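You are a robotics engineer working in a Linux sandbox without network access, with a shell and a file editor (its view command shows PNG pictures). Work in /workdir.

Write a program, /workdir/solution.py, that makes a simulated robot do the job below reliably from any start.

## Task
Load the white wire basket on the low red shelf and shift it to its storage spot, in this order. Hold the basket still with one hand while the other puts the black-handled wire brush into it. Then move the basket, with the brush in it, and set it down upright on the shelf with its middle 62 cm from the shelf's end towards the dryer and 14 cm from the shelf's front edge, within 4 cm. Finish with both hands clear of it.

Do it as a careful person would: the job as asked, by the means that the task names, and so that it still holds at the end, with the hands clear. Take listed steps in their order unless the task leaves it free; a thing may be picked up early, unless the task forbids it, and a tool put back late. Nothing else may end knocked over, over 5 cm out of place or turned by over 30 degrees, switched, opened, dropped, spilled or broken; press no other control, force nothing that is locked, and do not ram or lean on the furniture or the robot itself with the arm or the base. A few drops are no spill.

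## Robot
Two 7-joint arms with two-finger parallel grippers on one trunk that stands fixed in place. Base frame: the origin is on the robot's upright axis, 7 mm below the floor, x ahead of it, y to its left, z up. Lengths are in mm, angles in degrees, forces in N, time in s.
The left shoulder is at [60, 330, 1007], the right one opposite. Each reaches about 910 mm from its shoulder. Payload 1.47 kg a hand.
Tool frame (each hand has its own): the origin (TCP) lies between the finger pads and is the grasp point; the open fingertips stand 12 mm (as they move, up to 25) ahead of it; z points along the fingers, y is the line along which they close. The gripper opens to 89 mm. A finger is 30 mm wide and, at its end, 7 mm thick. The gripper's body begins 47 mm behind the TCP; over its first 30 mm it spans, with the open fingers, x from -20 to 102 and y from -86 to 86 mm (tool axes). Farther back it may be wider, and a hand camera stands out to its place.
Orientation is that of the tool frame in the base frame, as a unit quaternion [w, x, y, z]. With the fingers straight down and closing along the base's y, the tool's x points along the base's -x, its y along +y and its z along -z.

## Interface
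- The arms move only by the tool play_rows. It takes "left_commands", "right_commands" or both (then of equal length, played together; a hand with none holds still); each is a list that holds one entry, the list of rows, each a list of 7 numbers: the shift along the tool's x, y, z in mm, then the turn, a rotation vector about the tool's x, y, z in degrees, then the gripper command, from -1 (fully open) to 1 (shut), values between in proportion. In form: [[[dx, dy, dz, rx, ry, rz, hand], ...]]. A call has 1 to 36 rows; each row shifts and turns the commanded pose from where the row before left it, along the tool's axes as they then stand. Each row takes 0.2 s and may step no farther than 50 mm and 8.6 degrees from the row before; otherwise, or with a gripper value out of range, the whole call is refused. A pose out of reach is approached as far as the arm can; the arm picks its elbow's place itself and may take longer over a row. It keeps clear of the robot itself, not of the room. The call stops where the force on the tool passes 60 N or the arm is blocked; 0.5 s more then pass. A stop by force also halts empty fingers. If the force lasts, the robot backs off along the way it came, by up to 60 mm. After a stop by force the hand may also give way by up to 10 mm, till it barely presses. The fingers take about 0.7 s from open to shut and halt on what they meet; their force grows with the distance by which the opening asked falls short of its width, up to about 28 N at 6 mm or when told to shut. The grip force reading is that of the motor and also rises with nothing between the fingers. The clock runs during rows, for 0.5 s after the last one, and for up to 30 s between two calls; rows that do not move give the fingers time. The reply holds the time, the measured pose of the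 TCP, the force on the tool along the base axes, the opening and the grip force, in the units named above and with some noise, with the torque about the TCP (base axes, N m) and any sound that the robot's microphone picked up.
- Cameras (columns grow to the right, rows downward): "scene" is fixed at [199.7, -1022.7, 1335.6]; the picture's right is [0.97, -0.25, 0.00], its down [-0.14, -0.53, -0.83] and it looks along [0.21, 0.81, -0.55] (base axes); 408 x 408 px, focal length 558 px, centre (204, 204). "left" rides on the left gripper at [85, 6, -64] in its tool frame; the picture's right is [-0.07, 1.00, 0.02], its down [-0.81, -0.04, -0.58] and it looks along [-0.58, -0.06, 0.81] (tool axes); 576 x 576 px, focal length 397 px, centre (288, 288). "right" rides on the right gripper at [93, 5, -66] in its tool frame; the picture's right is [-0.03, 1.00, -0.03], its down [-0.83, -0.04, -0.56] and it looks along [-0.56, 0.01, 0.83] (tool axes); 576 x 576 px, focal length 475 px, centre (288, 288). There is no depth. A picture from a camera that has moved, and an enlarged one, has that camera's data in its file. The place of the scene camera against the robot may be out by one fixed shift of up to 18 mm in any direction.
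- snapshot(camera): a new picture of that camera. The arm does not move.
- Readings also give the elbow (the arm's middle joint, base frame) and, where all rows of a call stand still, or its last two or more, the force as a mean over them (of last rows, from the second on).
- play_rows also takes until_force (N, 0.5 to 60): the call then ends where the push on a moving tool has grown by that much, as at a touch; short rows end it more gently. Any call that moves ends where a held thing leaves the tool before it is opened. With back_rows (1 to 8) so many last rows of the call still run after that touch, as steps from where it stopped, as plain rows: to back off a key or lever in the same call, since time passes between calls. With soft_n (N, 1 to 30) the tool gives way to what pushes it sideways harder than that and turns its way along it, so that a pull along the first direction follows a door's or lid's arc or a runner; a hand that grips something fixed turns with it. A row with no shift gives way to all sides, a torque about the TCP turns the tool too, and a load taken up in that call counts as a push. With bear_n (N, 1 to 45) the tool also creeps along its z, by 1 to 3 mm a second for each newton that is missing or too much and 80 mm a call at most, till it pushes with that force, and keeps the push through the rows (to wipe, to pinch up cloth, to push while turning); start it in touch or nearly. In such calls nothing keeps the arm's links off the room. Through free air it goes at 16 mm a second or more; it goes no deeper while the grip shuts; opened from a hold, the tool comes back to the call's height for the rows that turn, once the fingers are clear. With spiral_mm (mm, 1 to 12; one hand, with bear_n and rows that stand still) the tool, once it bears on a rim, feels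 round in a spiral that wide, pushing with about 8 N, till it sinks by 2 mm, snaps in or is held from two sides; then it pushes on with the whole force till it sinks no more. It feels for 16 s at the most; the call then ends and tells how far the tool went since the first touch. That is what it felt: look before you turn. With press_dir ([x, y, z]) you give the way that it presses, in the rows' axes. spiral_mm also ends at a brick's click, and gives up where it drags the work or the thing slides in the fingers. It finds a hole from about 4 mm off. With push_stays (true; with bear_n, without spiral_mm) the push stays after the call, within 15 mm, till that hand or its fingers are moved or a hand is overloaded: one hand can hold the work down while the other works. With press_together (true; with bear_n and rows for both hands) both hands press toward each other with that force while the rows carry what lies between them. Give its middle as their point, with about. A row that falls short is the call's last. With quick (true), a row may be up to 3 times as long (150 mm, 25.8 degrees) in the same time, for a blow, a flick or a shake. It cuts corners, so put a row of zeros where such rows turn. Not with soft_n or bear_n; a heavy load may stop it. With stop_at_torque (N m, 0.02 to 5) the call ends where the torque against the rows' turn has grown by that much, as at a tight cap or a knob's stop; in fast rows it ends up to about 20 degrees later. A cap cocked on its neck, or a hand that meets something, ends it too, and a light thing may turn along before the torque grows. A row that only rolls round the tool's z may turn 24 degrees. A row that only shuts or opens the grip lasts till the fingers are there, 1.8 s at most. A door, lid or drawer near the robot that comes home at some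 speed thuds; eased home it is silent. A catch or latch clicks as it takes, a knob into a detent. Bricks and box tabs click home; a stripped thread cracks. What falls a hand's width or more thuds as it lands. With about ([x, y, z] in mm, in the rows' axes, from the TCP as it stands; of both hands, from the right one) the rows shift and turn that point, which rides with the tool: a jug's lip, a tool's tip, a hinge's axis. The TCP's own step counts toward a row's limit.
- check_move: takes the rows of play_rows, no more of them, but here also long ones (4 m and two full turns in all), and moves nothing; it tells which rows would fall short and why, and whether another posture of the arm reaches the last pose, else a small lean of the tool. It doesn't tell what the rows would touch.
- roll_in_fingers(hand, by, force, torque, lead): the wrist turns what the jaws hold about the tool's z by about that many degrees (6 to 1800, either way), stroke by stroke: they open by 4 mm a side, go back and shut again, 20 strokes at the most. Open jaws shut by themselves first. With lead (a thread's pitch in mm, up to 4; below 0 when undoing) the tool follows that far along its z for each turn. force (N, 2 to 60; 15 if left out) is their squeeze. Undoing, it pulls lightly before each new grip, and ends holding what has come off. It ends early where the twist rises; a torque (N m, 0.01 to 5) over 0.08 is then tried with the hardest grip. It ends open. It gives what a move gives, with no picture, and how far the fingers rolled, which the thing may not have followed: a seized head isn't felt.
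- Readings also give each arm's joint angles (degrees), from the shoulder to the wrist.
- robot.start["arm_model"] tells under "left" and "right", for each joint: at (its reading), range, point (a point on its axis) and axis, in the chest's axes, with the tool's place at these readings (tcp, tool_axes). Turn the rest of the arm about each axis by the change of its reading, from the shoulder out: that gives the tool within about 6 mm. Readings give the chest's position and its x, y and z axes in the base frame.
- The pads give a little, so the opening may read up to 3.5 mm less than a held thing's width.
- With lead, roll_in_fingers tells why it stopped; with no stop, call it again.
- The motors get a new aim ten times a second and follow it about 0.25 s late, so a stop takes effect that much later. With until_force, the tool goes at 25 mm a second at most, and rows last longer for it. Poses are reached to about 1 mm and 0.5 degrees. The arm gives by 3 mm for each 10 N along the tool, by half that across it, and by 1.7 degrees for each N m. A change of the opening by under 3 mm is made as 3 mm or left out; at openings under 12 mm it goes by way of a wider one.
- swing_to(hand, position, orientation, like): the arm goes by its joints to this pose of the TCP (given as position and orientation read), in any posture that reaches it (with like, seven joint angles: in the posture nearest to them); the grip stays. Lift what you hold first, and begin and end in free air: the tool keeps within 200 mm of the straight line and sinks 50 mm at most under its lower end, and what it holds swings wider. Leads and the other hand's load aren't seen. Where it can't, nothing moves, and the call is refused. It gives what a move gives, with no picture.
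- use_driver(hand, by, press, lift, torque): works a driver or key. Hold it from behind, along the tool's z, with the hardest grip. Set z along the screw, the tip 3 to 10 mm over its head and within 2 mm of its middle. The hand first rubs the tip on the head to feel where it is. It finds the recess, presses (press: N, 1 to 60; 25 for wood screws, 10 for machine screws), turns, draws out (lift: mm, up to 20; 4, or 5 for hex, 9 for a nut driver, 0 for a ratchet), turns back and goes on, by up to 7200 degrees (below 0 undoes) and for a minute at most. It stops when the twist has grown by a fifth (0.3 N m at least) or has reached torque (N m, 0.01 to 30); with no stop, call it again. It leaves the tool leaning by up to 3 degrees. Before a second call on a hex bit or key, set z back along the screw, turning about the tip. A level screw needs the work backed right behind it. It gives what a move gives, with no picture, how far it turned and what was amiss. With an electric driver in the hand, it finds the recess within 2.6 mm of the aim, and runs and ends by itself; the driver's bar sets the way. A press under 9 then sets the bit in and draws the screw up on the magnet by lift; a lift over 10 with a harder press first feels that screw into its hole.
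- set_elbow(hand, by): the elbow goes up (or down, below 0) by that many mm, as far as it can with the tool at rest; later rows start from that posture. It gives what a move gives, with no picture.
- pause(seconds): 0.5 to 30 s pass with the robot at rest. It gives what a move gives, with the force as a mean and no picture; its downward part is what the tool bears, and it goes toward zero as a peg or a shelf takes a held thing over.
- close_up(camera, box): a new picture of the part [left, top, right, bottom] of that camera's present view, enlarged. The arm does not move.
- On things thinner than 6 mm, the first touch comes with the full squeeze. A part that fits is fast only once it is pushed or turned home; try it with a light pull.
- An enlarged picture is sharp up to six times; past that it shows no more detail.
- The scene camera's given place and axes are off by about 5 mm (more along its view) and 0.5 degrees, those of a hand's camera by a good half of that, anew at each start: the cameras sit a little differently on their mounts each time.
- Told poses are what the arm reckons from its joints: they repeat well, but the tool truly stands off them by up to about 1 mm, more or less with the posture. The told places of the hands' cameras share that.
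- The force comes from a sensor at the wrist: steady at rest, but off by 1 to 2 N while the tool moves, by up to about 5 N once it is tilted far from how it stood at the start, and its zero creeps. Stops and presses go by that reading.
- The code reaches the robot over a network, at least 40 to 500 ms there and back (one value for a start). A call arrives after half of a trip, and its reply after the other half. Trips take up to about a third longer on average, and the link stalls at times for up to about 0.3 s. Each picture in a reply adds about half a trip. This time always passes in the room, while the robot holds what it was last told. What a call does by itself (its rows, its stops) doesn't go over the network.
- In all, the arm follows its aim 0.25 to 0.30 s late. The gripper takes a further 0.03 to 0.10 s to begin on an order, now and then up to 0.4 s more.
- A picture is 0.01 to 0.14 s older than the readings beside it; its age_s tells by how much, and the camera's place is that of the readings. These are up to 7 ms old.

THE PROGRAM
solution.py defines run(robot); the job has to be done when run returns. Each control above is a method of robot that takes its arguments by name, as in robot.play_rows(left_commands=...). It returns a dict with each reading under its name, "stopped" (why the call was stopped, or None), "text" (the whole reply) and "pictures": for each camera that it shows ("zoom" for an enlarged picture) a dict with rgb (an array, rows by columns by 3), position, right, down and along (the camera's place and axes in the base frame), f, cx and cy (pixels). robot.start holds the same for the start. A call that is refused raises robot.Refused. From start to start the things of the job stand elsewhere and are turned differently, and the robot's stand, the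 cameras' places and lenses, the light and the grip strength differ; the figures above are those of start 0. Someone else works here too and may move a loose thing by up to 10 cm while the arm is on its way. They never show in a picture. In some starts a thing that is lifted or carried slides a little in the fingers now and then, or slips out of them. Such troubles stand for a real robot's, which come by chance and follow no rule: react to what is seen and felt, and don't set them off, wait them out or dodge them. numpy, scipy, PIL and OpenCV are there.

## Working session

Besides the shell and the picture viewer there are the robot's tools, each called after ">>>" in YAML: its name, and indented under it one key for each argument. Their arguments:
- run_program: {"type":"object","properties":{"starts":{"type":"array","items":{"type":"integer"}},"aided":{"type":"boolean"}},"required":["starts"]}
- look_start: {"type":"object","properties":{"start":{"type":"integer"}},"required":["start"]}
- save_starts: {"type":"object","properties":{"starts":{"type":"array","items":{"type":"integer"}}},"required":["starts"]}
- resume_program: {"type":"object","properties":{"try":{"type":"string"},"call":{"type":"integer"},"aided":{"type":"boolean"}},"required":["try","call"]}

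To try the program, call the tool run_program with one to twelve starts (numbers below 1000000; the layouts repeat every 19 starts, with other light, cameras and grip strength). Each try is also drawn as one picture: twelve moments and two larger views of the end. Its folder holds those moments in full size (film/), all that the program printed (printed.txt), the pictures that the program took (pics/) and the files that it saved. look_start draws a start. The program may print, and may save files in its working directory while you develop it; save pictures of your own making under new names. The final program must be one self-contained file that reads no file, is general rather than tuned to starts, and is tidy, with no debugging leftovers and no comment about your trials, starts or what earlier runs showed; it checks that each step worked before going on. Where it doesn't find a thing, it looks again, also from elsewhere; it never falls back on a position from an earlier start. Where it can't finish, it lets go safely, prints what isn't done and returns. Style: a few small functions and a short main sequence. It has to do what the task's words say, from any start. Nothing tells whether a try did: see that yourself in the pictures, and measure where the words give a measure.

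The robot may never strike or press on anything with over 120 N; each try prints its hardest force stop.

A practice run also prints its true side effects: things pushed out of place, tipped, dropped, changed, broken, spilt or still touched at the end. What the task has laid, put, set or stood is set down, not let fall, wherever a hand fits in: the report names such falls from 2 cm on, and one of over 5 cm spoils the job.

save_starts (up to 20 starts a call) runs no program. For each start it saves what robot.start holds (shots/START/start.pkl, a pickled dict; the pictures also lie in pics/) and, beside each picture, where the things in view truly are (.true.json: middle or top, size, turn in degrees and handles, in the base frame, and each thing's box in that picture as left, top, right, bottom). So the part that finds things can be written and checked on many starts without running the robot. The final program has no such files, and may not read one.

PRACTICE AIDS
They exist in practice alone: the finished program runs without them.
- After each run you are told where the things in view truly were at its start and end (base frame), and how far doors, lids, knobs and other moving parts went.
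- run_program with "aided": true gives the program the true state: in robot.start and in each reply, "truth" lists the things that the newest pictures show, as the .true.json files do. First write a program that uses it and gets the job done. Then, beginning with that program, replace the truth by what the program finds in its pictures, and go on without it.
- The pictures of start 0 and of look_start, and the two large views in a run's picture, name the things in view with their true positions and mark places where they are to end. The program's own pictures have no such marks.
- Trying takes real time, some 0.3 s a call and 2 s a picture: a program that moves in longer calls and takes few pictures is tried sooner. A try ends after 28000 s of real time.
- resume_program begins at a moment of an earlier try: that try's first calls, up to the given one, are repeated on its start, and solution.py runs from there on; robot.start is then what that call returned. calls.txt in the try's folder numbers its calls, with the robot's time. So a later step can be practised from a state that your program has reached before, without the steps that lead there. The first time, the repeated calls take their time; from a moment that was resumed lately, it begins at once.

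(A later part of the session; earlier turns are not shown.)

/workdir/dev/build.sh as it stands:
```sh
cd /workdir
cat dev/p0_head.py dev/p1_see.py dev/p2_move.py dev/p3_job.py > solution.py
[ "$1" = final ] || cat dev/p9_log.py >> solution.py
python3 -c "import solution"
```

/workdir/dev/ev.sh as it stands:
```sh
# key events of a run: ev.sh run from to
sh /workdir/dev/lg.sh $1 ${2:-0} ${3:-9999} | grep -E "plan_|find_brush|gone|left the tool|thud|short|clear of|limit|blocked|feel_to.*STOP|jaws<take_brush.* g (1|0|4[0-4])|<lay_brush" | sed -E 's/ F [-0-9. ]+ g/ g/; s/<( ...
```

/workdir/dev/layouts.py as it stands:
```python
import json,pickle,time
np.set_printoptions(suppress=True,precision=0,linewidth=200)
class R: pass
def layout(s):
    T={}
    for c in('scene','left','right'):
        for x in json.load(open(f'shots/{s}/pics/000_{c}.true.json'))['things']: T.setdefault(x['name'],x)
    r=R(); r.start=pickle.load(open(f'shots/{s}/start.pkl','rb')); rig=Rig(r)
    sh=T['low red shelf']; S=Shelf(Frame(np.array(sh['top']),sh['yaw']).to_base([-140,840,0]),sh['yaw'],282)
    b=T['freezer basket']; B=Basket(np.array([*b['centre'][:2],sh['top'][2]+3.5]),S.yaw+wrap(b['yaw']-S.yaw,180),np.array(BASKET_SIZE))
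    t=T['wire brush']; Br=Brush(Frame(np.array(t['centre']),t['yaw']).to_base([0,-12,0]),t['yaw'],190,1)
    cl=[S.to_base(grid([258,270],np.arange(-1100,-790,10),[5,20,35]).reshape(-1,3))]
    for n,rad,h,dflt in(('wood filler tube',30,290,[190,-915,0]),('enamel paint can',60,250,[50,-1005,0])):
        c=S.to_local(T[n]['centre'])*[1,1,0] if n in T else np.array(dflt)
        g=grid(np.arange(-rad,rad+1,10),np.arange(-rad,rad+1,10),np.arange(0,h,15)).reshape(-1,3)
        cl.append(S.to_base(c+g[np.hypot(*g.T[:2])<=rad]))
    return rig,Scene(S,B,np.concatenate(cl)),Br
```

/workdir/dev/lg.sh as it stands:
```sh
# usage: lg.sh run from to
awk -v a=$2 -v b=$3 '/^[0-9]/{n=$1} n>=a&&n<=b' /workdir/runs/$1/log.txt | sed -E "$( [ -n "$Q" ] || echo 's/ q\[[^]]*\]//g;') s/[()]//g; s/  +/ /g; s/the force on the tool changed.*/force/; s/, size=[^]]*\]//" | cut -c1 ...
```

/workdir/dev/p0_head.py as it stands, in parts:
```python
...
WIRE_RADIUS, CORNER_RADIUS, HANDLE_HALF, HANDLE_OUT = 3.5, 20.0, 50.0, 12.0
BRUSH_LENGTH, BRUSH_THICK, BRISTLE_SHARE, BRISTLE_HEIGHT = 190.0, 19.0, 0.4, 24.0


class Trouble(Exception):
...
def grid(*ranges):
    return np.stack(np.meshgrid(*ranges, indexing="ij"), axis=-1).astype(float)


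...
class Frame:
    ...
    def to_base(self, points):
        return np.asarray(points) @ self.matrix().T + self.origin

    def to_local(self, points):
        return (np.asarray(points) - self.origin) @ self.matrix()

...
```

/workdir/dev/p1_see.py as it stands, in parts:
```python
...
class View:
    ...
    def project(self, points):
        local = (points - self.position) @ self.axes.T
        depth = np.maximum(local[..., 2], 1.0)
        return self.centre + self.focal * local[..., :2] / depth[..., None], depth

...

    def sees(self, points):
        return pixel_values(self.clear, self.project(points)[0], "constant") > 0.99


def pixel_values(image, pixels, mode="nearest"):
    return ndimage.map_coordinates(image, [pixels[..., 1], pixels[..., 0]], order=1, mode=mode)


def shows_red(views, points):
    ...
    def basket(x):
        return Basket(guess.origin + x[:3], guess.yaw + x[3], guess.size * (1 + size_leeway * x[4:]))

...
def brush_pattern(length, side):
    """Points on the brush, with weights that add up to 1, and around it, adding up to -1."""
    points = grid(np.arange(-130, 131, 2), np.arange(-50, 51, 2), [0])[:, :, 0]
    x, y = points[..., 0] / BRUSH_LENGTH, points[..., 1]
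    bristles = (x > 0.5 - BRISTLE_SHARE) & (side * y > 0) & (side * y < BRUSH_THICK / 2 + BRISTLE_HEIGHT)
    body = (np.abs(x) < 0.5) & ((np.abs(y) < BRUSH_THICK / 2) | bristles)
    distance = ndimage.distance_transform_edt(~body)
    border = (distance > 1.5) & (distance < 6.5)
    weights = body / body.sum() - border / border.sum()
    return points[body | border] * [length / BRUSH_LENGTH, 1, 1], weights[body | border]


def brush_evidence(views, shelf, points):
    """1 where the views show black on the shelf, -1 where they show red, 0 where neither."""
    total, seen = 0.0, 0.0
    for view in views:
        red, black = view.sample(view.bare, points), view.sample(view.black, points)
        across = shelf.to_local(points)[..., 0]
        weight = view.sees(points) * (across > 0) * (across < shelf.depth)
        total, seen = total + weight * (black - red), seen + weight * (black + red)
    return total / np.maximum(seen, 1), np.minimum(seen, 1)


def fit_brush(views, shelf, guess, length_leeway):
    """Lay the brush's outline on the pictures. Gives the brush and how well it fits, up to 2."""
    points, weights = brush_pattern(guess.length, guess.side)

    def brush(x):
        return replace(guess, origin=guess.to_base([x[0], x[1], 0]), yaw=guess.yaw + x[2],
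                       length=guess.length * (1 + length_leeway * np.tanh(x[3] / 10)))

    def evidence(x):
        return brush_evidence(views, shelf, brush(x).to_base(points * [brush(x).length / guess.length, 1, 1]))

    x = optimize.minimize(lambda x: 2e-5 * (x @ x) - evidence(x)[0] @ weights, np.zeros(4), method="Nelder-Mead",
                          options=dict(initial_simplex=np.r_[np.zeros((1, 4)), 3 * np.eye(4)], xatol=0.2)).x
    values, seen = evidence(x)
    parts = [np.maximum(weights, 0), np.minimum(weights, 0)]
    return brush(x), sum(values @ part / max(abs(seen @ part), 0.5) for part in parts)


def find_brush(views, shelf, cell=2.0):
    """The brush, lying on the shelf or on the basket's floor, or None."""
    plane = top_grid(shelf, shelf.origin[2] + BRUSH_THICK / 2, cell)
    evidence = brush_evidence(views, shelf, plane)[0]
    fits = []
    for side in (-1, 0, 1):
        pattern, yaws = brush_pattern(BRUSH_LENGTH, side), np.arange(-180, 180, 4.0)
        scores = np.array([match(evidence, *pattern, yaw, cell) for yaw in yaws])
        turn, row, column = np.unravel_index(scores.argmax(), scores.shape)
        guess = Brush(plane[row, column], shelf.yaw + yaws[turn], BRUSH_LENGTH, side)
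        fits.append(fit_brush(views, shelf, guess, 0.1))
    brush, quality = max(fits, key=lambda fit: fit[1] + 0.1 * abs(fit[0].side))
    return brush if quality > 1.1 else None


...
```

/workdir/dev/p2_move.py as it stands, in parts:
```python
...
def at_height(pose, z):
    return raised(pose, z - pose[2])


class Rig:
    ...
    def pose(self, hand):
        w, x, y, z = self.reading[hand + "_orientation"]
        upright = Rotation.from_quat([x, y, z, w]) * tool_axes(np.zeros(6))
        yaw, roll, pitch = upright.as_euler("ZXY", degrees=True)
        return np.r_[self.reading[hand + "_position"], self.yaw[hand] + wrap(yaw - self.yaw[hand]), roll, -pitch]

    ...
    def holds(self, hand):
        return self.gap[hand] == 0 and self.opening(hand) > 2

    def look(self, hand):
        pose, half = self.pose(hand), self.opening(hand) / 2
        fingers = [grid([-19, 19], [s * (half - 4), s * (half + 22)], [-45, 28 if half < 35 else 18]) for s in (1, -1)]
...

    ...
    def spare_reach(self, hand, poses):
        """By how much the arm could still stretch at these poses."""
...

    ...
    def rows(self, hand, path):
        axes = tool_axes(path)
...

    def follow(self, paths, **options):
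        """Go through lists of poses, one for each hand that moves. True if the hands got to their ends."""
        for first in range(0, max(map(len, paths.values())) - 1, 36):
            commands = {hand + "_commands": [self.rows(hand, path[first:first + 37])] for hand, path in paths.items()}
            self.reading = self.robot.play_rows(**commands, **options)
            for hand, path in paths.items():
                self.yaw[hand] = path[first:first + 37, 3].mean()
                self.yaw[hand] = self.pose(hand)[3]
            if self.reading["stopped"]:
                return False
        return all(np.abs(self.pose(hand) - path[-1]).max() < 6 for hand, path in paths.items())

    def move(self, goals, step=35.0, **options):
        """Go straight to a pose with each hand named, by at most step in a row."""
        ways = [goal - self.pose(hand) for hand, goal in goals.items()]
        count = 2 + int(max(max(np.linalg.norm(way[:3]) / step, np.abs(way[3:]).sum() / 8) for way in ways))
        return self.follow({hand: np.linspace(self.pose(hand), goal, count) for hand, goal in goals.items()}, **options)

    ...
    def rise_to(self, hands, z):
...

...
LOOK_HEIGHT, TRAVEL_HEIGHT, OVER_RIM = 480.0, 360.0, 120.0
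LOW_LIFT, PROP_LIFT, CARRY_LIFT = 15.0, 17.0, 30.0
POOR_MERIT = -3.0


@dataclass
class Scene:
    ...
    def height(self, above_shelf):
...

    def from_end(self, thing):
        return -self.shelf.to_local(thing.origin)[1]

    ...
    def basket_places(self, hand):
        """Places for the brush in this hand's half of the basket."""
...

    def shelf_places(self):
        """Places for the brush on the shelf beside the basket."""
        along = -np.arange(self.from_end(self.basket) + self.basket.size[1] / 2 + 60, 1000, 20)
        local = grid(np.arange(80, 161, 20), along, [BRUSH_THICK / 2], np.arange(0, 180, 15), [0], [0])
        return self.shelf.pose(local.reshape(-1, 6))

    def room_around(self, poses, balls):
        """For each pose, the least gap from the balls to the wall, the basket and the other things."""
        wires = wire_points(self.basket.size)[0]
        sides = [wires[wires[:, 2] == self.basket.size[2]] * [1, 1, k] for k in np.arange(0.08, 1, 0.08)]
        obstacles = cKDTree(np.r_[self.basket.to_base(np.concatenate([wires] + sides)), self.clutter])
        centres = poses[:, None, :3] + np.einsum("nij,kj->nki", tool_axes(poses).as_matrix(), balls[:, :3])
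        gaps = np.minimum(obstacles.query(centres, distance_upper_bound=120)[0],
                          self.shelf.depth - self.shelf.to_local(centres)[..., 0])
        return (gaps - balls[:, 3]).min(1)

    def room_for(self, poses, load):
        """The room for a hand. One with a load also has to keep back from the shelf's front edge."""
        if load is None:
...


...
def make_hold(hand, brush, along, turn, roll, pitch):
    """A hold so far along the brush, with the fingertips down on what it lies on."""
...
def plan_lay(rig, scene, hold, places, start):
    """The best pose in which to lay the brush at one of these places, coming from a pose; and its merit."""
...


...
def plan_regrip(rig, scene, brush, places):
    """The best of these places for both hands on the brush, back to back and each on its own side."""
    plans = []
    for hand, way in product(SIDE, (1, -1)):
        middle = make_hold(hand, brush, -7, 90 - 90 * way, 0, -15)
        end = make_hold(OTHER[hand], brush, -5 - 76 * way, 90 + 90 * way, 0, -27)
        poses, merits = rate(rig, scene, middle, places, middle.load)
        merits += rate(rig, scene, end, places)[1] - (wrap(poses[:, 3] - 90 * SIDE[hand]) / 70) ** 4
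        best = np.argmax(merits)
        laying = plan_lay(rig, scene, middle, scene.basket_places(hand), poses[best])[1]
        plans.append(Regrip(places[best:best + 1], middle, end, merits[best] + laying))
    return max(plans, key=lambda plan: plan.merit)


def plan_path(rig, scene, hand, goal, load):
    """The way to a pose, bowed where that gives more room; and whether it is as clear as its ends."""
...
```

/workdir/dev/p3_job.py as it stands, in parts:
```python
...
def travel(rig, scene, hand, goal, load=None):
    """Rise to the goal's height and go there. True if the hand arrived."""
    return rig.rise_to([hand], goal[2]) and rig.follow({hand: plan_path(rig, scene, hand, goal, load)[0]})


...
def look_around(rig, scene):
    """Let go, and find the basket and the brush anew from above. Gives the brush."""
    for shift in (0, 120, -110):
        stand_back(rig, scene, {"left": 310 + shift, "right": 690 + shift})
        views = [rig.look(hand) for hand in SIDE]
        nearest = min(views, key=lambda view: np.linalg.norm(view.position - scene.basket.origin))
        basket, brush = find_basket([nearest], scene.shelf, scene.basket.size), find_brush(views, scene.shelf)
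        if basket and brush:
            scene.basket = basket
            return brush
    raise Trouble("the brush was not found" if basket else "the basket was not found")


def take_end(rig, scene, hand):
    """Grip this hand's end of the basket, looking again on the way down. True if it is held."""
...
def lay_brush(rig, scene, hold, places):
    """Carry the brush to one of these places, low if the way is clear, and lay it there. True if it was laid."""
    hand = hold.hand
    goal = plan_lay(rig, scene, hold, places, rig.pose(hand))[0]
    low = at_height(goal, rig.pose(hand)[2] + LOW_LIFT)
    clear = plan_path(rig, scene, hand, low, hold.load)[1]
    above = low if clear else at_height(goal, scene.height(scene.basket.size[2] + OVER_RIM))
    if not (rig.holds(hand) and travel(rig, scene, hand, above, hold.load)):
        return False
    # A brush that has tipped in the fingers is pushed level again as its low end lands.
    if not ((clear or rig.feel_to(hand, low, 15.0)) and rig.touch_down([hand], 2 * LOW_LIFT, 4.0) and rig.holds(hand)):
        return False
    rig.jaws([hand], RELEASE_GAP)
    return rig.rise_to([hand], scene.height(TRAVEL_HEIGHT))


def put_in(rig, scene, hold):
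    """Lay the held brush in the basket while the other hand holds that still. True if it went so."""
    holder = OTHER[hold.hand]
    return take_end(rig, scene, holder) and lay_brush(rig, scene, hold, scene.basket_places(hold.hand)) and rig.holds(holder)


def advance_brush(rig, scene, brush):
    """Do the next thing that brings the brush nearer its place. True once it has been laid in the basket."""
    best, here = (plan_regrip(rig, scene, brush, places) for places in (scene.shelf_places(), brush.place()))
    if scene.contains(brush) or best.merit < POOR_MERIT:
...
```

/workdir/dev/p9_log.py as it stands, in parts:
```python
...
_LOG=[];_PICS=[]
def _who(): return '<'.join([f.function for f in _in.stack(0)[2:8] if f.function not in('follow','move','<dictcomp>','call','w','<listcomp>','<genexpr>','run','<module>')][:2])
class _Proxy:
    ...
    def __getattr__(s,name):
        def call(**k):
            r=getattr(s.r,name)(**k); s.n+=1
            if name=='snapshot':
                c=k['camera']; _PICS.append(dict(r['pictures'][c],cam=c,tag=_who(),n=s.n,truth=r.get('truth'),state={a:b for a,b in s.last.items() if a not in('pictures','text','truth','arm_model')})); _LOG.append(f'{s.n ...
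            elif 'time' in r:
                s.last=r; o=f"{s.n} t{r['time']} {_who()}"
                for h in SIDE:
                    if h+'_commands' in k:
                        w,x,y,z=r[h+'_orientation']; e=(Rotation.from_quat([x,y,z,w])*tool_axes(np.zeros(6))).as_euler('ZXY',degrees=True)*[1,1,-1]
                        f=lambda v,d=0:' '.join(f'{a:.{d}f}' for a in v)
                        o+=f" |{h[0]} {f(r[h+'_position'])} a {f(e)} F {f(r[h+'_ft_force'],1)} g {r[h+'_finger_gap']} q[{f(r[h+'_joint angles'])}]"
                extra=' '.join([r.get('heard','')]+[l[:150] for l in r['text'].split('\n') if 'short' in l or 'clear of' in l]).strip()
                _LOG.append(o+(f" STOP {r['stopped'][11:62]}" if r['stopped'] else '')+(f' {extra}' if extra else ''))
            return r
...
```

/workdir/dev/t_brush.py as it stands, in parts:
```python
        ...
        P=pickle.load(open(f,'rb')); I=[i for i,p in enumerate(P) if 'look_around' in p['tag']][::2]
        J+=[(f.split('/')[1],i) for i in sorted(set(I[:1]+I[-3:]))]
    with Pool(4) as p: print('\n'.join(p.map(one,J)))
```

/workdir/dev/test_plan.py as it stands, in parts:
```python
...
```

View /workdir/dev/m.png

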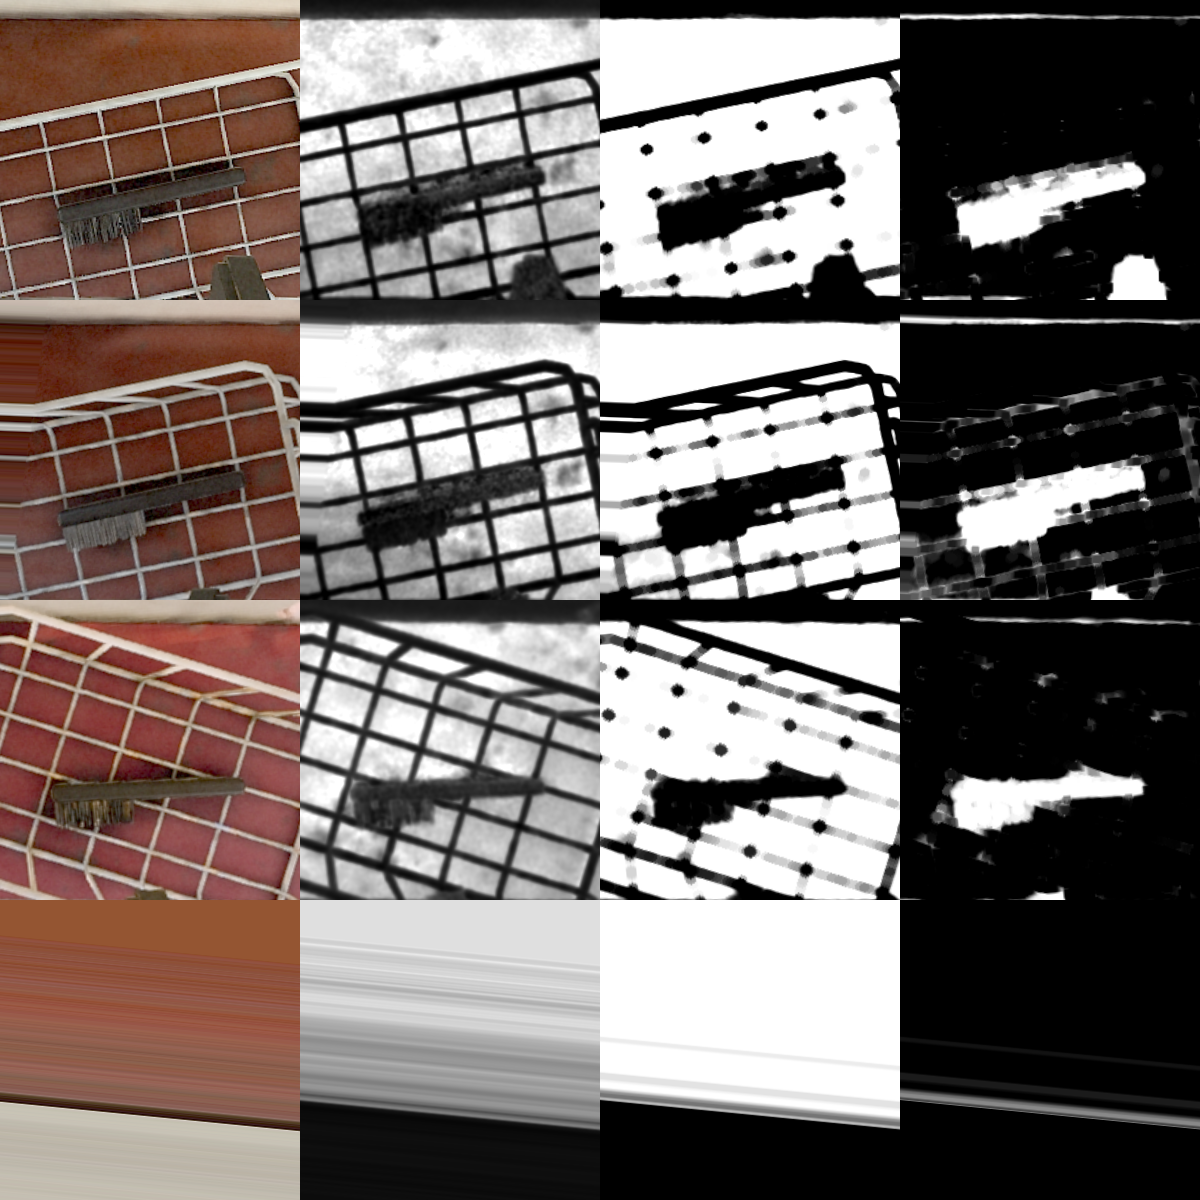

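```bash
cd /workdir && python3 - <<'E'
s=open('dev/p1_see.py').read()
s=s.replace("max(abs(seen @ part), 0.5)","max(abs(seen @ part), 0.8)").replace("(distance < 6.5)","(distance < 12)")
s=s.replace("np.arange(-130, 131, 2), np.arange(-50, 51, 2)","np.arange(-130, 131, 2), np.arange(-60, 61, 2)")
s=s.replace('''        across = shelf.to_local(points)[..., 0]
        weight = view.sees(points) * (across > 0) * (across < shelf.depth)
''','''        weight = view.sees(points) & on_shelf
''').replace('''    total, seen = 0.0, 0.0
''','''    local, total, seen = shelf.to_local(points), 0.0, 0.0
    on_shelf = (local[..., 0] > 0) & (local[..., 0] < shelf.depth) & (local[..., 1] < 0)
''')
open('dev/p1_see.py','w').write(s)
E
sed -i 's/Pool(4)/Pool(2)/; s/I\[:1\]+I\[-3:\]/I[:1]+I[-2:]/' dev/t_brush.py; time python3 dev/t_brush.py '022_start*' '014_start[18]'
```

```text
022_start0 8 at [ 118. -738.] y78 L183 s1 [1.45, 1.6, 1.86] | false 1.11 [   92. -1031.]
022_start0 43 at [ 108. -374.] y100 L173 s1 [1.36, 1.26, 1.46] | false 1.23 [  211. -1025.]
022_start0 45 at [ 105. -368.] y100 L196 s1 [1.28, 1.09, 1.36] | false 0.78 [ 190. -321.]
022_start14 8 at [ 109. -702.] y105 L183 s1 [1.51, 1.59, 1.88] | false 0.69 [   59. -1041.]
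022_start14 17 at [ 147. -266.] y75 L188 s1 [1.47, 1.43, 1.72] | false 0.76 [135. -84.]
022_start14 23 at [ 140. -640.] y70 L189 s1 [1.42, 1.47, 1.72] | false 0.92 [ 137. -799.]
022_start15 8 at [ 148. -696.] y-180 L185 s1 [1.54, 1.57, 1.9] | false 0.87 [   96. -1038.]
022_start15 22 at [ 103. -673.] y88 L186 s1 [1.49, 1.46, 1.78] | false 1.15 [ 281. -961.]
022_start15 24 at [ 103. -672.] y87 L186 s1 [1.51, 1.46, 1.79] | false 1.17 [ 281. -951.]
022_start2 8 at [ 113. -794.] y134 L179 s1 [1.53, 1.66, 1.9] | false 0.70 [   57. -1036.]
022_start2 17 at [ 114. -449.] y97 L189 s1 [1.49, 1.4, 1.7] | false 0.78 [  67. -933.]
022_start2 23 at [ 135. -639.] y115 L185 s1 [1.49, 1.46, 1.73] | false 0.80 [   56. -1034.]
022_start6 8 at [ 204. -748.] y52 L182 s1 [1.47, 1.54, 1.84] | false 0.90 [   53. -1030.]
022_start6 32 at [ 204. -747.] y52 L182 s1 [1.48, 1.54, 1.84] | false 0.86 [   57. -1032.]
022_start6 35 at [ 205. -747.] y52 L182 s1 [1.46, 1.57, 1.85] | false 0.83 [   55. -1031.]
022_start8 8 at [ 136. -623.] y-172 L186 s1 [1.55, 1.58, 1.87] | false 0.96 [ 225. -248.]
022_start8 57 at [ 139. -615.] y-101 L181 s1 [1.43, 1.34, 1.68] | false 0.85 [ 127. -986.]
022_start8 59 at [ 143. -612.] y-101 L186 s1 [1.52, 1.48, 1.78] | false 0.96 [ 117. -387.]
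014_start1 8 at [ 105. -838.] y-21 L180 s1 [1.54, 1.62, 1.93] | false 0.68 [ 164. -902.]
014_start1 18 at [ 147. -620.] y68 L187 s1 [1.56, 1.6, 1.91] | false 0.66 [120.   4.]
014_start8 8 at [ 136. -622.] y-172 L186 s1 [1.54, 1.57, 1.87] | false 0.96 [ 225. -247.]
014_start8 18 at [ 131. -603.] y114 L189 s1 [1.46, 1.4, 1.72] | false 0.70 [   88. -1039.]
real	0m49.705s
user	1m27.649s
sys	0m3.275s
```

```bash
cd /workdir && python3 - <<'E'
s=open('dev/p1_see.py').read()
s=s.replace('''    def sees(self, points):
        return pixel_values(self.clear, self.project(points)[0], "constant") > 0.99
''','''    def sees(self, points):
        return pixel_values(self.clear, self.project(points)[0], "constant") > 0.99

    def hide(self, points):
        for column, row in np.int32(self.project(points)[0]).tolist():
            cv2.circle(self.clear, (column, row), 10, 0, -1)
        return self
''').replace("quality > 1.1 else","quality > 1.2 else")
open('dev/p1_see.py','w').write(s)
s=open('dev/p3_job.py').read()
s=s.replace("views = [rig.look(hand) for hand in SIDE]\n        nearest","views = [rig.look(hand).hide(scene.clutter) for hand in SIDE]\n        nearest")
open('dev/p3_job.py','w').write(s)
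s=open('dev/layouts.py').read()
s=s.replace("cl=[S.to_base(grid([258,270],np.arange(-1100,-790,10),[5,20,35]).reshape(-1,3))]","cl=[]")
open('dev/layouts.py','w').write(s)
E
cat > /tmp/a.py <<'E'
exec(''.join(open(f'dev/{p}.py').read() for p in('p0_head','p1_see','p2_move','layouts')))
for s in range(19):
    rig,sc,Br=layout(s); S=sc.shelf
    o=f"{s:2d} shelf {S.origin} y{S.yaw:.0f} basket {sc.basket.origin[:2]} uv{S.to_local(sc.basket.origin)[:2]} dy{sc.basket.yaw-S.yaw:.0f} brush {Br.origin[:2]} uv{S.to_local(Br.origin)[:2]} y{Br.yaw:.0f}"
    for h in SIDE:
        m=make_hold(h,Br,-7,0,0,-15); L,lm=plan_lay(rig,sc,m,sc.basket_places(h),np.r_[Br.origin,90*SIDE[h],0,0])
        o+=f" {h[0]} rm{sc.room_for(L[None],m.load)[0]:.0f} re{rig.spare_reach(h,L[None])[0]:.0f}"
    print(o)
E
python3 /tmp/a.py; python3 dev/test_plan.py
```

```text
 0 shelf [404. 477. 477.] y-3 basket [483. 119.] uv[  97. -354.] dy13 brush [ 486. -265.] uv[ 120. -737.] y79 l rm28 re182 r rm28 re72
 1 shelf [440. 430. 466.] y-5 basket [532.  64.] uv[ 124. -357.] dy-23 brush [ 473. -411.] uv[ 106. -835.] y-21 l rm28 re122 r rm28 re96
 2 shelf [379. 472. 464.] y3 basket [526.  39.] uv[ 124. -440.] dy-17 brush [ 537. -316.] uv[ 116. -794.] y134 l rm28 re124 r rm28 re101
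 3 shelf [413. 558. 471.] y4 basket [523. 271.] uv[  90. -294.] dy-4 brush [530. -75.] uv[  73. -640.] y-1 l rm26 re179 r rm6 re6
 4 shelf [350. 488. 471.] y5 basket [477. 178.] uv[  99. -319.] dy-4 brush [ 559. -268.] uv[ 142. -771.] y-10 l rm26 re205 r rm28 re47
 5 shelf [445. 426. 465.] y-7 basket [525. 148.] uv[ 113. -266.] dy18 brush [ 523. -217.] uv[ 155. -629.] y-132 l rm28 re152 r rm28 re44
 6 shelf [455. 535. 471.] y0 basket [612. 215.] uv[ 157. -320.] dy-5 brush [ 664. -213.] uv[ 209. -748.] y52 l rm26 re95 r rm6 re-12
 7 shelf [426. 452. 460.] y-6 basket [524. 120.] uv[ 133. -320.] dy0 brush [ 445. -349.] uv[ 103. -795.] y-75 l rm26 re144 r rm28 re52
 8 shelf [369. 551. 476.] y3 basket [499. 345.] uv[ 119. -212.] dy-5 brush [537. -62.] uv[ 136. -621.] y-172 l rm26 re197 r rm6 re-30
 9 shelf [380. 495. 461.] y-2 basket [487. 226.] uv[ 116. -265.] dy18 brush [ 431. -261.] uv[  77. -754.] y-175 l rm28 re196 r rm13 re31
10 shelf [413. 450. 462.] y-6 basket [506. 118.] uv[ 128. -320.] dy0 brush [ 443. -332.] uv[ 112. -775.] y-89 l rm26 re158 r rm28 re67
11 shelf [455. 408. 469.] y-5 basket [541. 109.] uv[ 112. -290.] dy-6 brush [ 495. -323.] uv[ 104. -725.] y78 l rm26 re129 r rm28 re55
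12 shelf [415. 433. 480.] y-4 basket [498. 103.] uv[ 106. -323.] dy-6 brush [ 442. -167.] uv[  69. -597.] y-167 l rm26 re168 r rm28 re93
13 shelf [456. 431. 466.] y-5 basket [514. 153.] uv[  82. -272.] dy1 brush [ 469. -239.] uv[  71. -666.] y3 l rm26 re165 r rm28 re41
14 shelf [672.  92. 469.] y-41 basket [ 616. -209.] uv[ 155. -264.] dy4 brush [ 295. -512.] uv[ 111. -703.] y106 l rm13 re-65 r rm28 re123
15 shelf [399. 504. 480.] y-2 basket [548. 187.] uv[ 160. -312.] dy-7 brush [ 523. -192.] uv[ 148. -692.] y180 l rm26 re148 r rm17 re28
16 shelf [365. 563. 480.] y6 basket [520. 275.] uv[ 124. -302.] dy21 brush [574. -79.] uv[ 141. -660.] y-94 l rm28 re190 r rm6 re-19
17 shelf [439. 474. 470.] y-2 basket [553. 130.] uv[ 126. -340.] dy-6 brush [ 520. -239.] uv[ 106. -710.] y128 l rm26 re128 r rm26 re44
18 shelf [402. 452. 467.] y1 basket [519.  34.] uv[ 109. -420.] dy-14 brush [ 508. -314.] uv[  92. -768.] y-1 l rm26 re117 r rm28 re109
 0 r [  80. -794.] y-78,102 m-0.6 here -4.1 lay rm26 re85 | r [-12.   0.   0.] y79>102 rm90 path 38 True
 1 r [  80. -737.] y-65,115 m-0.8 here -99.0 lay rm23 re93 | r [-12.   0.   0.] y159>115 rm42 path 27 True
 2 r [  80. -760.] y-42,-222 m-1.0 here -6.8 lay rm23 re97 | r [-12.   0.   0.] y134>138 rm43 path 19 True
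 3 l [ 100. -654.] y94,-86 m-0.4 here -4.9 lay rm26 re179 | r [-12.   0.   0.] y-1>-86 rm92 path 16 True
 4 l [  80. -659.] y80,-100 m-0.5 here -4.4 lay rm28 re193 | r [-12.   0.   0.] y-10>80 rm40 path 32 True
 5 l [  80. -606.] y98,-82 m-0.5 here -99.0 lay rm28 re152 | r [-12.   0.   0.] y48>98 rm41 path 32 True
 6 l [  80. -660.] y90,-90 m-0.5 here -99.0 lay rm26 re95 | r [-12.   0.   0.] y-128>-90 rm19 path 7 True
 7 l [  80. -660.] y84,-96 m-0.6 here -1.1 lay rm26 re144 | r [-12.   0.   0.] y105>84 rm71 path 20 True
 8 l [ 120. -612.] y78,-102 m-0.4 here -4.4 lay rm28 re184 | l [-12.   0.   0.] y-172>-102 rm72 path 48 True
 9 l [ 100. -625.] y73,-107 m-0.4 here -6.1 lay rm28 re196 | r [-12.   0.   0.] y5>73 rm78 path 44 True
10 l [  80. -660.] y84,-96 m-0.6 here -0.9 lay rm26 re158 | r [-12.   0.   0.] y-89>-96 rm42 path 35 True
11 r [ 100. -690.] y-65,115 m-0.7 here -9.0 lay rm23 re51 | r [-12.   0.   0.] y-102>-65 rm106 path 57 True
12 r [  80. -763.] y-79,101 m-0.7 here -3.1 lay rm23 re89 | r [-12.   0.   0.] y13>-79 rm23 path 23 True
13 l [  80. -612.] y100,-80 m-0.6 here -3.9 lay rm28 re175 | r [-12.   0.   0.] y3>100 rm108 path 14 True
14 r [  80. -544.] y-71,109 m-0.8 here -99.0 lay rm23 re119 | r [-12.   0.   0.] y-74>-71 rm62 path 38 True
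15 l [ 100. -652.] y73,-107 m-0.4 here -4.7 lay rm28 re134 | r [-12.   0.   0.] y180>73 rm60 path 35 True
16 l [ 100. -662.] y81,-99 m-0.4 here -0.7 lay rm28 re190 | r [-12.   0.   0.] y86>81 rm49 path 43 True
17 r [  80. -720.] y-62,118 m-0.7 here -0.9 lay rm20 re48 | r [-12.   0.   0.] y-52>-62 rm84 path 41 True
18 r [  80. -740.] y-44,-224 m-1.1 here -90.4 lay rm23 re105 | r [-12.   0.   0.] y-1>-44 rm84 path 27 True
0.8227570056915283 0.3639073371887207 0.064727783203125
```

```bash
cd /workdir && Q=1 sh dev/lg.sh 022_start8 38 82 | grep -v -E "snap|fit_|jaws|lift<" | sed -E 's/ F [-0-9. ]+ g/ g/' | cut -c1-200; echo; Q=1 sh dev/lg.sh 022_start15 55 120 | grep -v -E "snap|fit_|jaws|lift<" | sed -E 's/ F [-0-9. ]+ g/ g/' | cut -c1-200
```

```text
38 t82.0 travel<stand_back |l 516 329 952 a 3 -0 25 g 50.4 q[-19 -17 20 146 9 25 -2]
40 t87.9 travel<take_brush |r 521 -194 832 a -102 0 -27 g 70.0 q[-56 23 65 135 10 26 100]
41 t90.0 take_brush<take_firmly |r 529 -160 678 a -103 -0 -27 g 70.0 q[-27 46 38 129 2 5 101]
42 t95.7 feel_to<take_brush |r 534 -134 552 a -103 0 -27 g 70.0 q[-16 68 29 115 2 -4 97]
 brush_is_gone False
44 t98.3 feel_to<take_brush |r 535 -127 513 a -103 -0 -27 g 70.0 q[-13 75 28 108 1 -5 95]
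45 t101.0 touch_down<take_brush |r 536 -127 499 a -103 -0 -27 g 70.0 q[-13 78 28 106 1 -5 94] STOP row 10 right hand: force
50 t110.6 travel<take_brush |l 542 -45 831 a 77 0 -15 g 46.3 q[2 38 38 98 -11 45 118]
51 t113.5 take_brush<take_firmly |l 541 -44 677 a 77 0 -15 g 46.3 q[9 55 29 96 -18 30 118]
52 t119.2 feel_to<take_brush |l 542 -44 552 a 77 0 -15 g 46.3 q[14 74 23 84 -20 23 116]
 brush_is_gone False
54 t121.7 feel_to<take_brush |l 543 -45 512 a 77 -0 -15 g 46.3 q[14 81 24 78 -23 22 117]
55 t123.7 touch_down<take_brush |l 542 -46 502 a 77 0 -15 g 46.3 q[15 83 24 76 -23 22 117] STOP row 7 left hand: force
59 t130.4 take_firmly<advance_brush |r 521 -191 834 a -103 0 -27 g 64.4 q[-52 20 62 135 18 27 95]
61 t135.0 travel<take_end |r 502 65 833 a -30 -0 3 g 50.4 q[8 40 43 96 -35 58 94] right hand out of reach, approached as far as the arm can: row 14 row 14: the arm would meet the other arm; short by 1
62 t136.3 touch_down<let_go |l 542 -45 504 a 77 -0 -15 g 18.1 q[15 82 23 76 -23 22 117] STOP row 3 left hand: force
64 t139.3 rise_to<stand_back |l 542 -45 539 a 77 0 -15 g 49.6 q[4 82 37 80 -48 30 130] left hand out of reach, approached as far as the arm can: row 2 row 2: the arm would meet the other arm; short by
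65 t140.2 rise_to<travel |l 542 -45 539 a 77 0 -15 g 49.6 q[4 82 37 80 -48 30 130] left hand out of reach, approached as far as the arm can: row 1 row 1: the arm would meet the other arm; short by 24.
66 t141.9 rise_to<travel |r 501 65 951 a -30 -0 3 g 50.4 q[8 31 46 87 -27 72 89]
67 t144.1 travel<stand_back |r 542 -130 951 a 3 0 25 g 50.4 q[-24 -4 48 131 -13 28 32]
 find_brush None
70 t150.3 rise_to<stand_back |l 542 -45 832 a 77 -0 -15 g 49.6 q[-12 50 58 97 -35 50 131]
71 t152.8 rise_to<travel |l 542 -44 949 a 77 -0 -15 g 49.6 q[-14 42 65 90 -27 64 129]
72 t156.7 travel<stand_back |l 528 131 951 a 3 -0 25 g 49.6 q[-68 27 101 128 -58 49 70]
73 t158.2 travel<stand_back |r 549 -249 951 a 3 0 25 g 50.4 q[-23 -10 33 138 5 25 3]
 find_brush Brush[539.8, -52.2, 480.9], yaw=-103.32, length=189.76, side=1
 plan_regrip 'left', [ 140. , -609.9], 78.25, -0.38
 plan_regrip 'left', [ 139. , -612.7], 76.67, -0.4
76 t164.9 travel<stand_back |l 516 326 953 a 3 -0 25 g 50.0 q[-103 48 112 140 -67 54 51]
78 t170.8 travel<take_brush |r 518 -194 833 a -103 0 -27 g 70.4 q[-38 14 48 135 31 29 85]
79 t172.9 take_brush<take_firmly |r 527 -162 678 a -104 -0 -27 g 70.4 q[-21 43 35 129 24 5 84]
80 t178.7 feel_to<take_brush |r 534 -134 554 a -103 0 -27 g 70.4 q[-14 67 31 114 22 -4 79]
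 brush_is_gone False
82 t181.3 feel_to<take_brush |r 533 -128 513 a -103 0 -27 g 70.4 q[-12 75 30 108 21 -6 78]

55 t112.6 travel<stand_back |r 510 -184 958 a -2 -0 25 g 50.5 q[-30 -19 50 140 10 29 15]
56 t113.6 travel<stand_back |l 521 196 959 a -2 -0 25 g 50.0 q[-41 -22 58 139 22 29 0]
 find_brush Brush[ 479. , -163.9, 488.2], yaw=89.15, length=186.15, side=1
 plan_regrip 'left', [ 100. , -671.6], 88.25, -0.42
 plan_regrip 'left', [ 101.8, -671.1], 89.15, -0.43
59 t118.8 travel<stand_back |l 522 215 958 a -2 0 25 g 50.0 q[-41 -21 56 140 23 30 -3]
61 t124.2 travel<take_brush |r 477 -317 841 a -91 0 -27 g 46.4 q[-64 8 55 136 28 46 61]
62 t126.3 take_brush<take_firmly |r 476 -282 685 a -91 -0 -27 g 46.4 q[-45 38 39 136 12 18 67]
63 t132.2 feel_to<take_brush |r 477 -257 560 a -91 -0 -27 g 46.4 q[-33 61 29 126 10 5 64]
 brush_is_gone False
65 t134.8 feel_to<take_brush |r 478 -248 520 a -91 0 -27 g 46.4 q[-30 68 27 120 10 2 63]
66 t137.3 touch_down<take_brush |r 478 -248 507 a -91 0 -27 g 46.4 q[-30 71 27 118 10 2 62] STOP row 9 right hand: force
71 t145.9 travel<take_brush |l 479 -171 838 a 89 0 -15 g 45.9 q[-93 -52 124 88 62 61 103]
72 t148.0 take_brush<take_firmly |l 479 -171 685 a 89 -0 -15 g 45.9 q[-100 -65 136 85 72 49 96]
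73 t153.8 feel_to<take_brush |l 478 -170 558 a 89 0 -15 g 45.9 q[-105 -82 142 72 80 43 93]
 brush_is_gone False
75 t156.3 feel_to<take_brush |l 479 -170 519 a 89 0 -15 g 45.9 q[-108 -88 144 65 80 41 95]
76 t158.7 touch_down<take_brush |l 480 -170 506 a 89 0 -15 g 45.9 q[-109 -90 144 63 80 40 95] STOP row 8 left hand: force
80 t165.3 take_firmly<advance_brush |r 477 -312 840 a -91 0 -27 g 40.5 q[-60 8 52 136 28 46 61]
82 t170.3 travel<take_end |r 520 9 838 a -9 -0 15 g 49.7 q[-1 31 45 110 -48 46 80]
83 t171.9 take_end<put_in |r 519 11 705 a -9 -0 15 g 49.7 q[8 46 33 108 -64 36 94]
85 t173.9 take_end<put_in |r 521 1 688 a -8 0 15 g 49.7 q[8 47 31 108 -67 34 95]
86 t176.7 feel_to<take_end |r 520 2 638 a -8 -0 15 g 49.7 q[12 54 26 104 -71 31 98]
89 t179.8 rise_to<travel |l 479 -170 564 a 89 -0 -15 g 18.1 q[-105 -81 142 73 79 43 94] left hand out of reach, approached as far as the arm can: row 3 row 3: the arm would meet the other arm; short b
90 t186.6 touch_down<let_go |l 480 -170 508 a 89 -0 -15 g 18.1 q[-108 -91 143 63 81 41 95] STOP row 30 left hand: force
91 t187.7 touch_down<let_go |r 522 1 638 a -8 1 15 g 14.3 q[12 54 25 105 -73 29 100] STOP row 2 right hand: force
93 t191.0 rise_to<stand_back |l 480 -170 644 a 89 -0 -15 g 50.0 q[-100 -72 136 82 77 48 94] |r 521 2 724 a -8 1 15 F 0.2 0.3 -0.1 g 50.0 q[6 42 33 111 -62 34 91] left hand out of reach, approached as 
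94 t191.9 rise_to<travel |l 480 -170 644 a 89 -0 -15 g 50.0 q[-100 -72 136 82 77 48 94] left hand out of reach, approached as far as the arm can: row 1 row 1: the arm would meet the other arm; short b
95 t193.6 rise_to<travel |r 520 2 830 a -8 1 15 g 50.0 q[-2 30 44 113 -48 42 80] right hand out of reach, approached as far as the arm can: row 5 row 5: the arm would meet the other arm; short by 12.0
 find_brush Brush[ 478.4, -167.1, 488.2], yaw=86.94, length=190.20, side=1
98 t198.5 rise_to<stand_back |l 480 -170 746 a 89 -0 -15 g 50.0 q[-95 -61 128 88 71 55 98] |r 520 2 835 a -8 1 15 F 0.2 0.2 0.0 g 50.0 q[-2 30 44 113 -47 43 79] left hand out of reach, approached as f
99 t200.0 rise_to<travel |r 520 3 931 a -8 1 15 g 50.0 q[-7 20 51 109 -34 52 69] right hand out of reach, approached as far as the arm can: row 4 row 4: the arm would meet the other arm; short by 3.0 
100 t201.6 rise_to<travel |l 480 -170 835 a 89 -0 -15 g 50.0 q[-91 -54 121 88 65 63 102] left hand out of reach, approached as far as the arm can: row 4 row 4: the arm would meet the other arm; short 
 find_brush Brush[ 480.7, -165.8, 488.2], yaw=87.93, length=187.43, side=1
103 t205.5 rise_to<travel |l 481 -170 835 a 89 -0 -15 g 50.0 q[-91 -54 121 88 65 63 102] left hand out of reach, approached as far as the arm can: row 1 row 1: the arm would meet the other arm; short 
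104 t206.6 rise_to<travel |r 521 2 959 a -8 1 15 g 50.0 q[-8 18 52 107 -31 55 66]
105 t207.8 travel<stand_back |r 520 -1 959 a -8 1 16 g 50.0 q[-10 18 54 107 -32 55 67] right hand out of reach, approached as far as the arm can: row 1 row 1: the arm would meet the other arm; short b
 find_brush Brush[ 480.5, -165.7, 488.2], yaw=87.47, length=187.88, side=1
109 t213.5 rise_to |l 481 -169 866 a 89 -0 -15 g 50.0 q[-86 -62 105 86 75 75 101] left hand out of reach, approached as far as the arm can: row 2 row 2: the arm would meet the other arm; short by 11.0
```

```bash
cd /workdir && cat runs/024_start0/printed.txt | cut -c1-400 | head -40; tail -20 runs/024_start0/calls.txt | cut -c1-200
```

```text
elbow right 142.4 [ 447. -325.  505.] E [ 336. -263. 1095.] [-164.  -63.  166.  115.   84.   27.    4.] [0.7, -0.1, -0.3] 
   []
elbow left 143.6 [ 417. -247.  522.] E [258. 108. 989.] [ 46.  84.  15.  74.  -0.  -0. 146.] [-0.2, -0.1, -0.3] 
   []
mv left 147.1 [ 403. -182.  837.] E [ 198.  217. 1246.] [ 33.  27.  23. 117.   7.  14. 146.] [0.1, -0.2, -0.3] 
elbow left 148.3 [ 403. -182.  836.] E [ 198.  217. 1245.] [ 33.  27.  23. 116.   7.  14. 146.] [0.1, -0.1, -0.5] 
   []
mv right 151.7 [ 445. -324.  805.] E [ 140. -281. 1290.] [-117.  -12.  112.  140.   37.   46.   45.] [0.6, -0.1, -1.4] 
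elbow right 153.7 [ 446. -324.  805.] E [ 135. -329. 1295.] [-167.   -4.  163.  142.   24.   41.   54.] [0.3, -0.2, -1.6] 
   []
mv right 157.7 [ 446. -324.  526.] E [ 318. -211. 1097.] [-150.  -63.  154.  118.   91.   38.    5.] [0.5, -0.1, -1.1] 
elbow right 159.2 [ 446. -324.  526.] E [ 328. -256. 1113.] [-162.  -59.  164.  118.   84.   28.    5.] [0.6, -0.2, -1.0] 
   []
elbow right 160.5 [ 446. -324.  526.] E [ 333. -291. 1119.] [-170.  -58.  173.  119.   77.   22.    7.] [0.7, 0.1, -1.3] 
   []
50 116.9 s play_rows
51 118.2 s play_rows
52 122.1 s play_rows
53 124.5 s play_rows
54 130.4 s play_rows
55 130.8 s snapshot
56 133.6 s play_rows
57 136.4 s play_rows
58 137.5 s play_rows
59 139.0 s play_rows
60 140.6 s play_rows
61 142.4 s set_elbow
62 143.6 s set_elbow
63 147.1 s play_rows
64 148.3 s set_elbow
65 151.7 s play_rows
66 153.7 s set_elbow
67 157.7 s play_rows
68 159.2 s set_elbow
69 160.5 s set_elbow
```

```bash
cd /workdir && python3 - <<'E'
s=open('dev/p2_move.py').read()
a=s.index("    def follow(self, paths"); b=s.index("    def move(self, goals")
s=s[:a]+'''    def play(self, paths, **options):
        """Go through up to 37 poses with each hand that moves. True if the hands got to the last."""
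        commands = {hand + "_commands": [self.rows(hand, path)] for hand, path in paths.items()}
        self.reading = self.robot.play_rows(**commands, **options)
        for hand, path in paths.items():
            self.yaw[hand] = path[:, 3].mean()
            self.yaw[hand] = self.pose(hand)[3]
        return not self.reading["stopped"] and all(np.abs(self.pose(h) - path[-1]).max() < 6 for h, path in paths.items())

    def follow(self, paths, **options):
        """Go through any number of poses. Where the arms fall short, raise the elbows and go on once more."""
        done, tidied = 0, False
        while done < max(map(len, paths.values())) - 1:
            parts = {hand: np.r_[[self.pose(hand)], path[done + 1:done + 37]] for hand, path in paths.items()}
            if self.play(parts, **options):
                done += 36
            elif self.reading["stopped"] or tidied:
                return False
            else:
                self.raise_elbows(SIDE)
                tidied = True
                done += np.argmin(sum(np.abs(part[:-1] + part[1:] - 2 * self.pose(h)).sum(1) for h, part in parts.items()))
        return True

    def raise_elbows(self, hands):
        """An elbow that has sunk to one side gets in the other arm's way."""
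        for hand in hands:
            for _ in range(TRIES):
                before = self.reading[hand + "_elbow"]
                self.reading = self.robot.set_elbow(hand=hand, by=400)
                if np.linalg.norm(np.subtract(self.reading[hand + "_elbow"], before)) < 20:
                    break

'''+s[b:]
s=s.replace('''        gaps = np.minimum(obstacles.query(centres, distance_upper_bound=120)[0],
                          self.shelf.depth - self.shelf.to_local(centres)[..., 0])
        return (gaps - balls[:, 3]).min(1)
''','''        local = self.shelf.to_local(centres)
        to_wall = self.shelf.depth - local[..., 0] - PIPE_DEPTH * (local[..., 2] - balls[:, 3] < PIPE_HEIGHT)
        return (np.minimum(obstacles.query(centres, distance_upper_bound=120)[0], to_wall) - balls[:, 3]).min(1)
''').replace("POOR_MERIT = -3.0\n","POOR_MERIT = -3.0\n# The strip along the wall that is left to the pipe.\nPIPE_DEPTH, PIPE_HEIGHT = 26.0, 120.0\n")
s=s.replace("np.arange(80, 161, 20), along","np.arange(90, 151, 15), along")
s=s.replace('''merits[best] + laying))
''','''merits[best] + laying - 0.6 * (hand == "left")))
''')
open('dev/p2_move.py','w').write(s)
s=open('dev/p3_job.py').read()
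s=s.replace('''    return rig.rise_to([hand], goal[2]) and rig.follow({hand: plan_path(rig, scene, hand, goal, load)[0]})
''','''    arrived = rig.rise_to([hand], goal[2]) and rig.follow({hand: plan_path(rig, scene, hand, goal, load)[0]})
    if load is None:
        rig.raise_elbows([hand])
    return arrived
''')
s=s.replace('''    holder = OTHER[hold.hand]
    return take_end(rig, scene, holder) and''','''    holder = OTHER[hold.hand]
    if hold.hand == "left" and not rig.holds(holder):
        # The left hand goes ahead, or the arms would cross.
        goal = plan_lay(rig, scene, hold, scene.basket_places("left"), rig.pose("left"))[0]
        if not (travel(rig, scene, "left", scene.over_rim(goal), hold.load) and rig.holds("left")):
            return False
    return take_end(rig, scene, holder) and''').replace("at_height(goal, scene.height(scene.basket.size[2] + OVER_RIM))","scene.over_rim(goal)")
open('dev/p3_job.py','w').write(s)
s=open('dev/p2_move.py').read()
s=s.replace('''    def from_end(self, thing):''','''    def over_rim(self, pose):
        return at_height(pose, self.height(self.basket.size[2] + OVER_RIM))

    def from_end(self, thing):''')
open('dev/p2_move.py','w').write(s)
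s=open('dev/p9_log.py').read()
s=s.replace("('follow','move',","('follow','play','move',").replace("if h+'_commands' in k:","if h+'_commands' in k or k.get('hand')==h:")
open('dev/p9_log.py','w').write(s)
E
python3 dev/test_plan.py
```

```text
 0 r [  90. -794.] y-78,102 m-0.7 here -4.1 lay rm26 re85 | r [-12.   0.   0.] y79>102 rm64 path 48 True
 1 r [  90. -717.] y-50,-230 m-0.8 here -99.0 lay rm23 re93 | r [-12.   0.   0.] y159>130 rm42 path 27 True
 2 r [  90. -760.] y-42,-222 m-1.2 here -6.8 lay rm23 re97 | r [-12.   0.   0.] y134>138 rm43 path 19 True
 3 l [  90. -654.] y94,-86 m-1.0 here -5.2 lay rm26 re179 | r [-12.   0.   0.] y-1>-86 rm81 path 16 True
 4 r [  90. -779.] y-85,95 m-0.7 here -5.6 lay rm26 re58 | r [-12.   0.   0.] y170>95 rm65 path 14 True
 5 r [ 105. -706.] y-82,98 m-0.6 here -99.0 lay rm26 re34 | r [-12.   0.   0.] y-132>-82 rm31 path 31 True
 6 l [  90. -660.] y90,-90 m-1.2 here -99.0 lay rm28 re81 | r [-35.   0. -15.] y-128>-90 rm15 path -19 True
 7 r [  90. -760.] y-81,99 m-0.6 here -1.1 lay rm23 re48 | r [-12.   0.   0.] y105>99 rm71 path 20 True
 8 l [ 120. -612.] y78,-102 m-1.0 here -8.2 lay rm28 re184 | l [-12.   0.   0.] y-172>-102 rm46 path 22 True
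 9 r [ 105. -745.] y-92,88 m-0.8 here -6.1 lay rm22 re23 | r [-12.   0.   0.] y5>88 rm52 path 44 True
10 r [  90. -760.] y-81,99 m-0.6 here -0.9 lay rm23 re63 | r [-12.   0.   0.] y91>99 rm72 path 36 True
11 r [  90. -690.] y-65,115 m-0.7 here -9.0 lay rm23 re51 | r [-12.   0.   0.] y-102>-65 rm80 path 51 True
12 r [  90. -763.] y-79,101 m-0.7 here -3.7 lay rm23 re89 | r [-12.   0.   0.] y13>-79 rm23 path 23 True
13 r [  90. -732.] y-80,100 m-0.7 here -3.9 lay rm26 re51 | r [-12.   0.   0.] y3>-80 rm82 path 14 True
14 r [  90. -544.] y-71,109 m-0.9 here -99.0 lay rm23 re119 | r [-12.   0.   0.] y-74>-71 rm36 path 36 True
15 r [  90. -772.] y-92,88 m-0.8 here -13.7 lay rm22 re37 | r [-12.   0.   0.] y180>88 rm34 path 9 True
16 l [ 105. -662.] y81,-99 m-1.0 here -1.3 lay rm28 re190 | r [-12.   0.   0.] y86>81 rm40 path 40 True
17 r [  90. -720.] y-62,118 m-0.7 here -0.9 lay rm20 re48 | r [-12.   0.   0.] y-52>-62 rm62 path 51 True
18 r [  90. -740.] y-44,-224 m-1.2 here -90.4 lay rm23 re105 | r [-12.   0.   0.] y-1>-44 rm61 path 35 True
0.7854671478271484 0.341235876083374 0.05945849418640137
```

```bash
cd /workdir && python3 - <<'E'
s=open('dev/p2_move.py').read()
s=s.replace('''        to_wall = self.shelf.depth - local[..., 0] - PIPE_DEPTH * (local[..., 2] - balls[:, 3] < PIPE_HEIGHT)
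        return (np.minimum(obstacles.query(centres, distance_upper_bound=120)[0], to_wall) - balls[:, 3]).min(1)
''','''        to_wall = self.shelf.depth - local[..., 0]
        to_pipe = np.hypot(to_wall - 10, np.maximum(np.abs(local[..., 2] - PIPE_HEIGHT) - 10, 0)) - PIPE_RADIUS
        gaps = np.minimum(obstacles.query(centres, distance_upper_bound=120)[0], np.minimum(to_wall, to_pipe))
        return (gaps - balls[:, 3]).min(1)
''').replace("# The strip along the wall that is left to the pipe.\nPIPE_DEPTH, PIPE_HEIGHT = 26.0, 120.0\n","").replace("to the wall, the basket and the other things.","to the wall, its pipe, the basket and the other things.")
open('dev/p2_move.py','w').write(s)
s=open('dev/p0_head.py').read()
s=s.replace("190.0, 19.0, 0.4, 24.0\n","190.0, 19.0, 0.4, 24.0\nPIPE_HEIGHT, PIPE_RADIUS = 92.0, 16.0\n")
open('dev/p0_head.py','w').write(s)
E
python3 dev/test_plan.py | sed -n '7p;9p;16p'; sh dev/build.sh
```

```text
 6 l [  90. -660.] y90,-90 m-1.2 here -99.0 lay rm25 re95 | r [-35.   0. -15.] y-128>-90 rm16 path 7 True
 8 l [ 120. -612.] y78,-102 m-1.0 here -7.0 lay rm28 re184 | l [-12.   0.   0.] y-172>-102 rm50 path 48 True
15 r [  90. -772.] y-92,88 m-0.8 here -8.6 lay rm22 re37 | r [-12.   0.   0.] y180>88 rm38 path 35 True
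```

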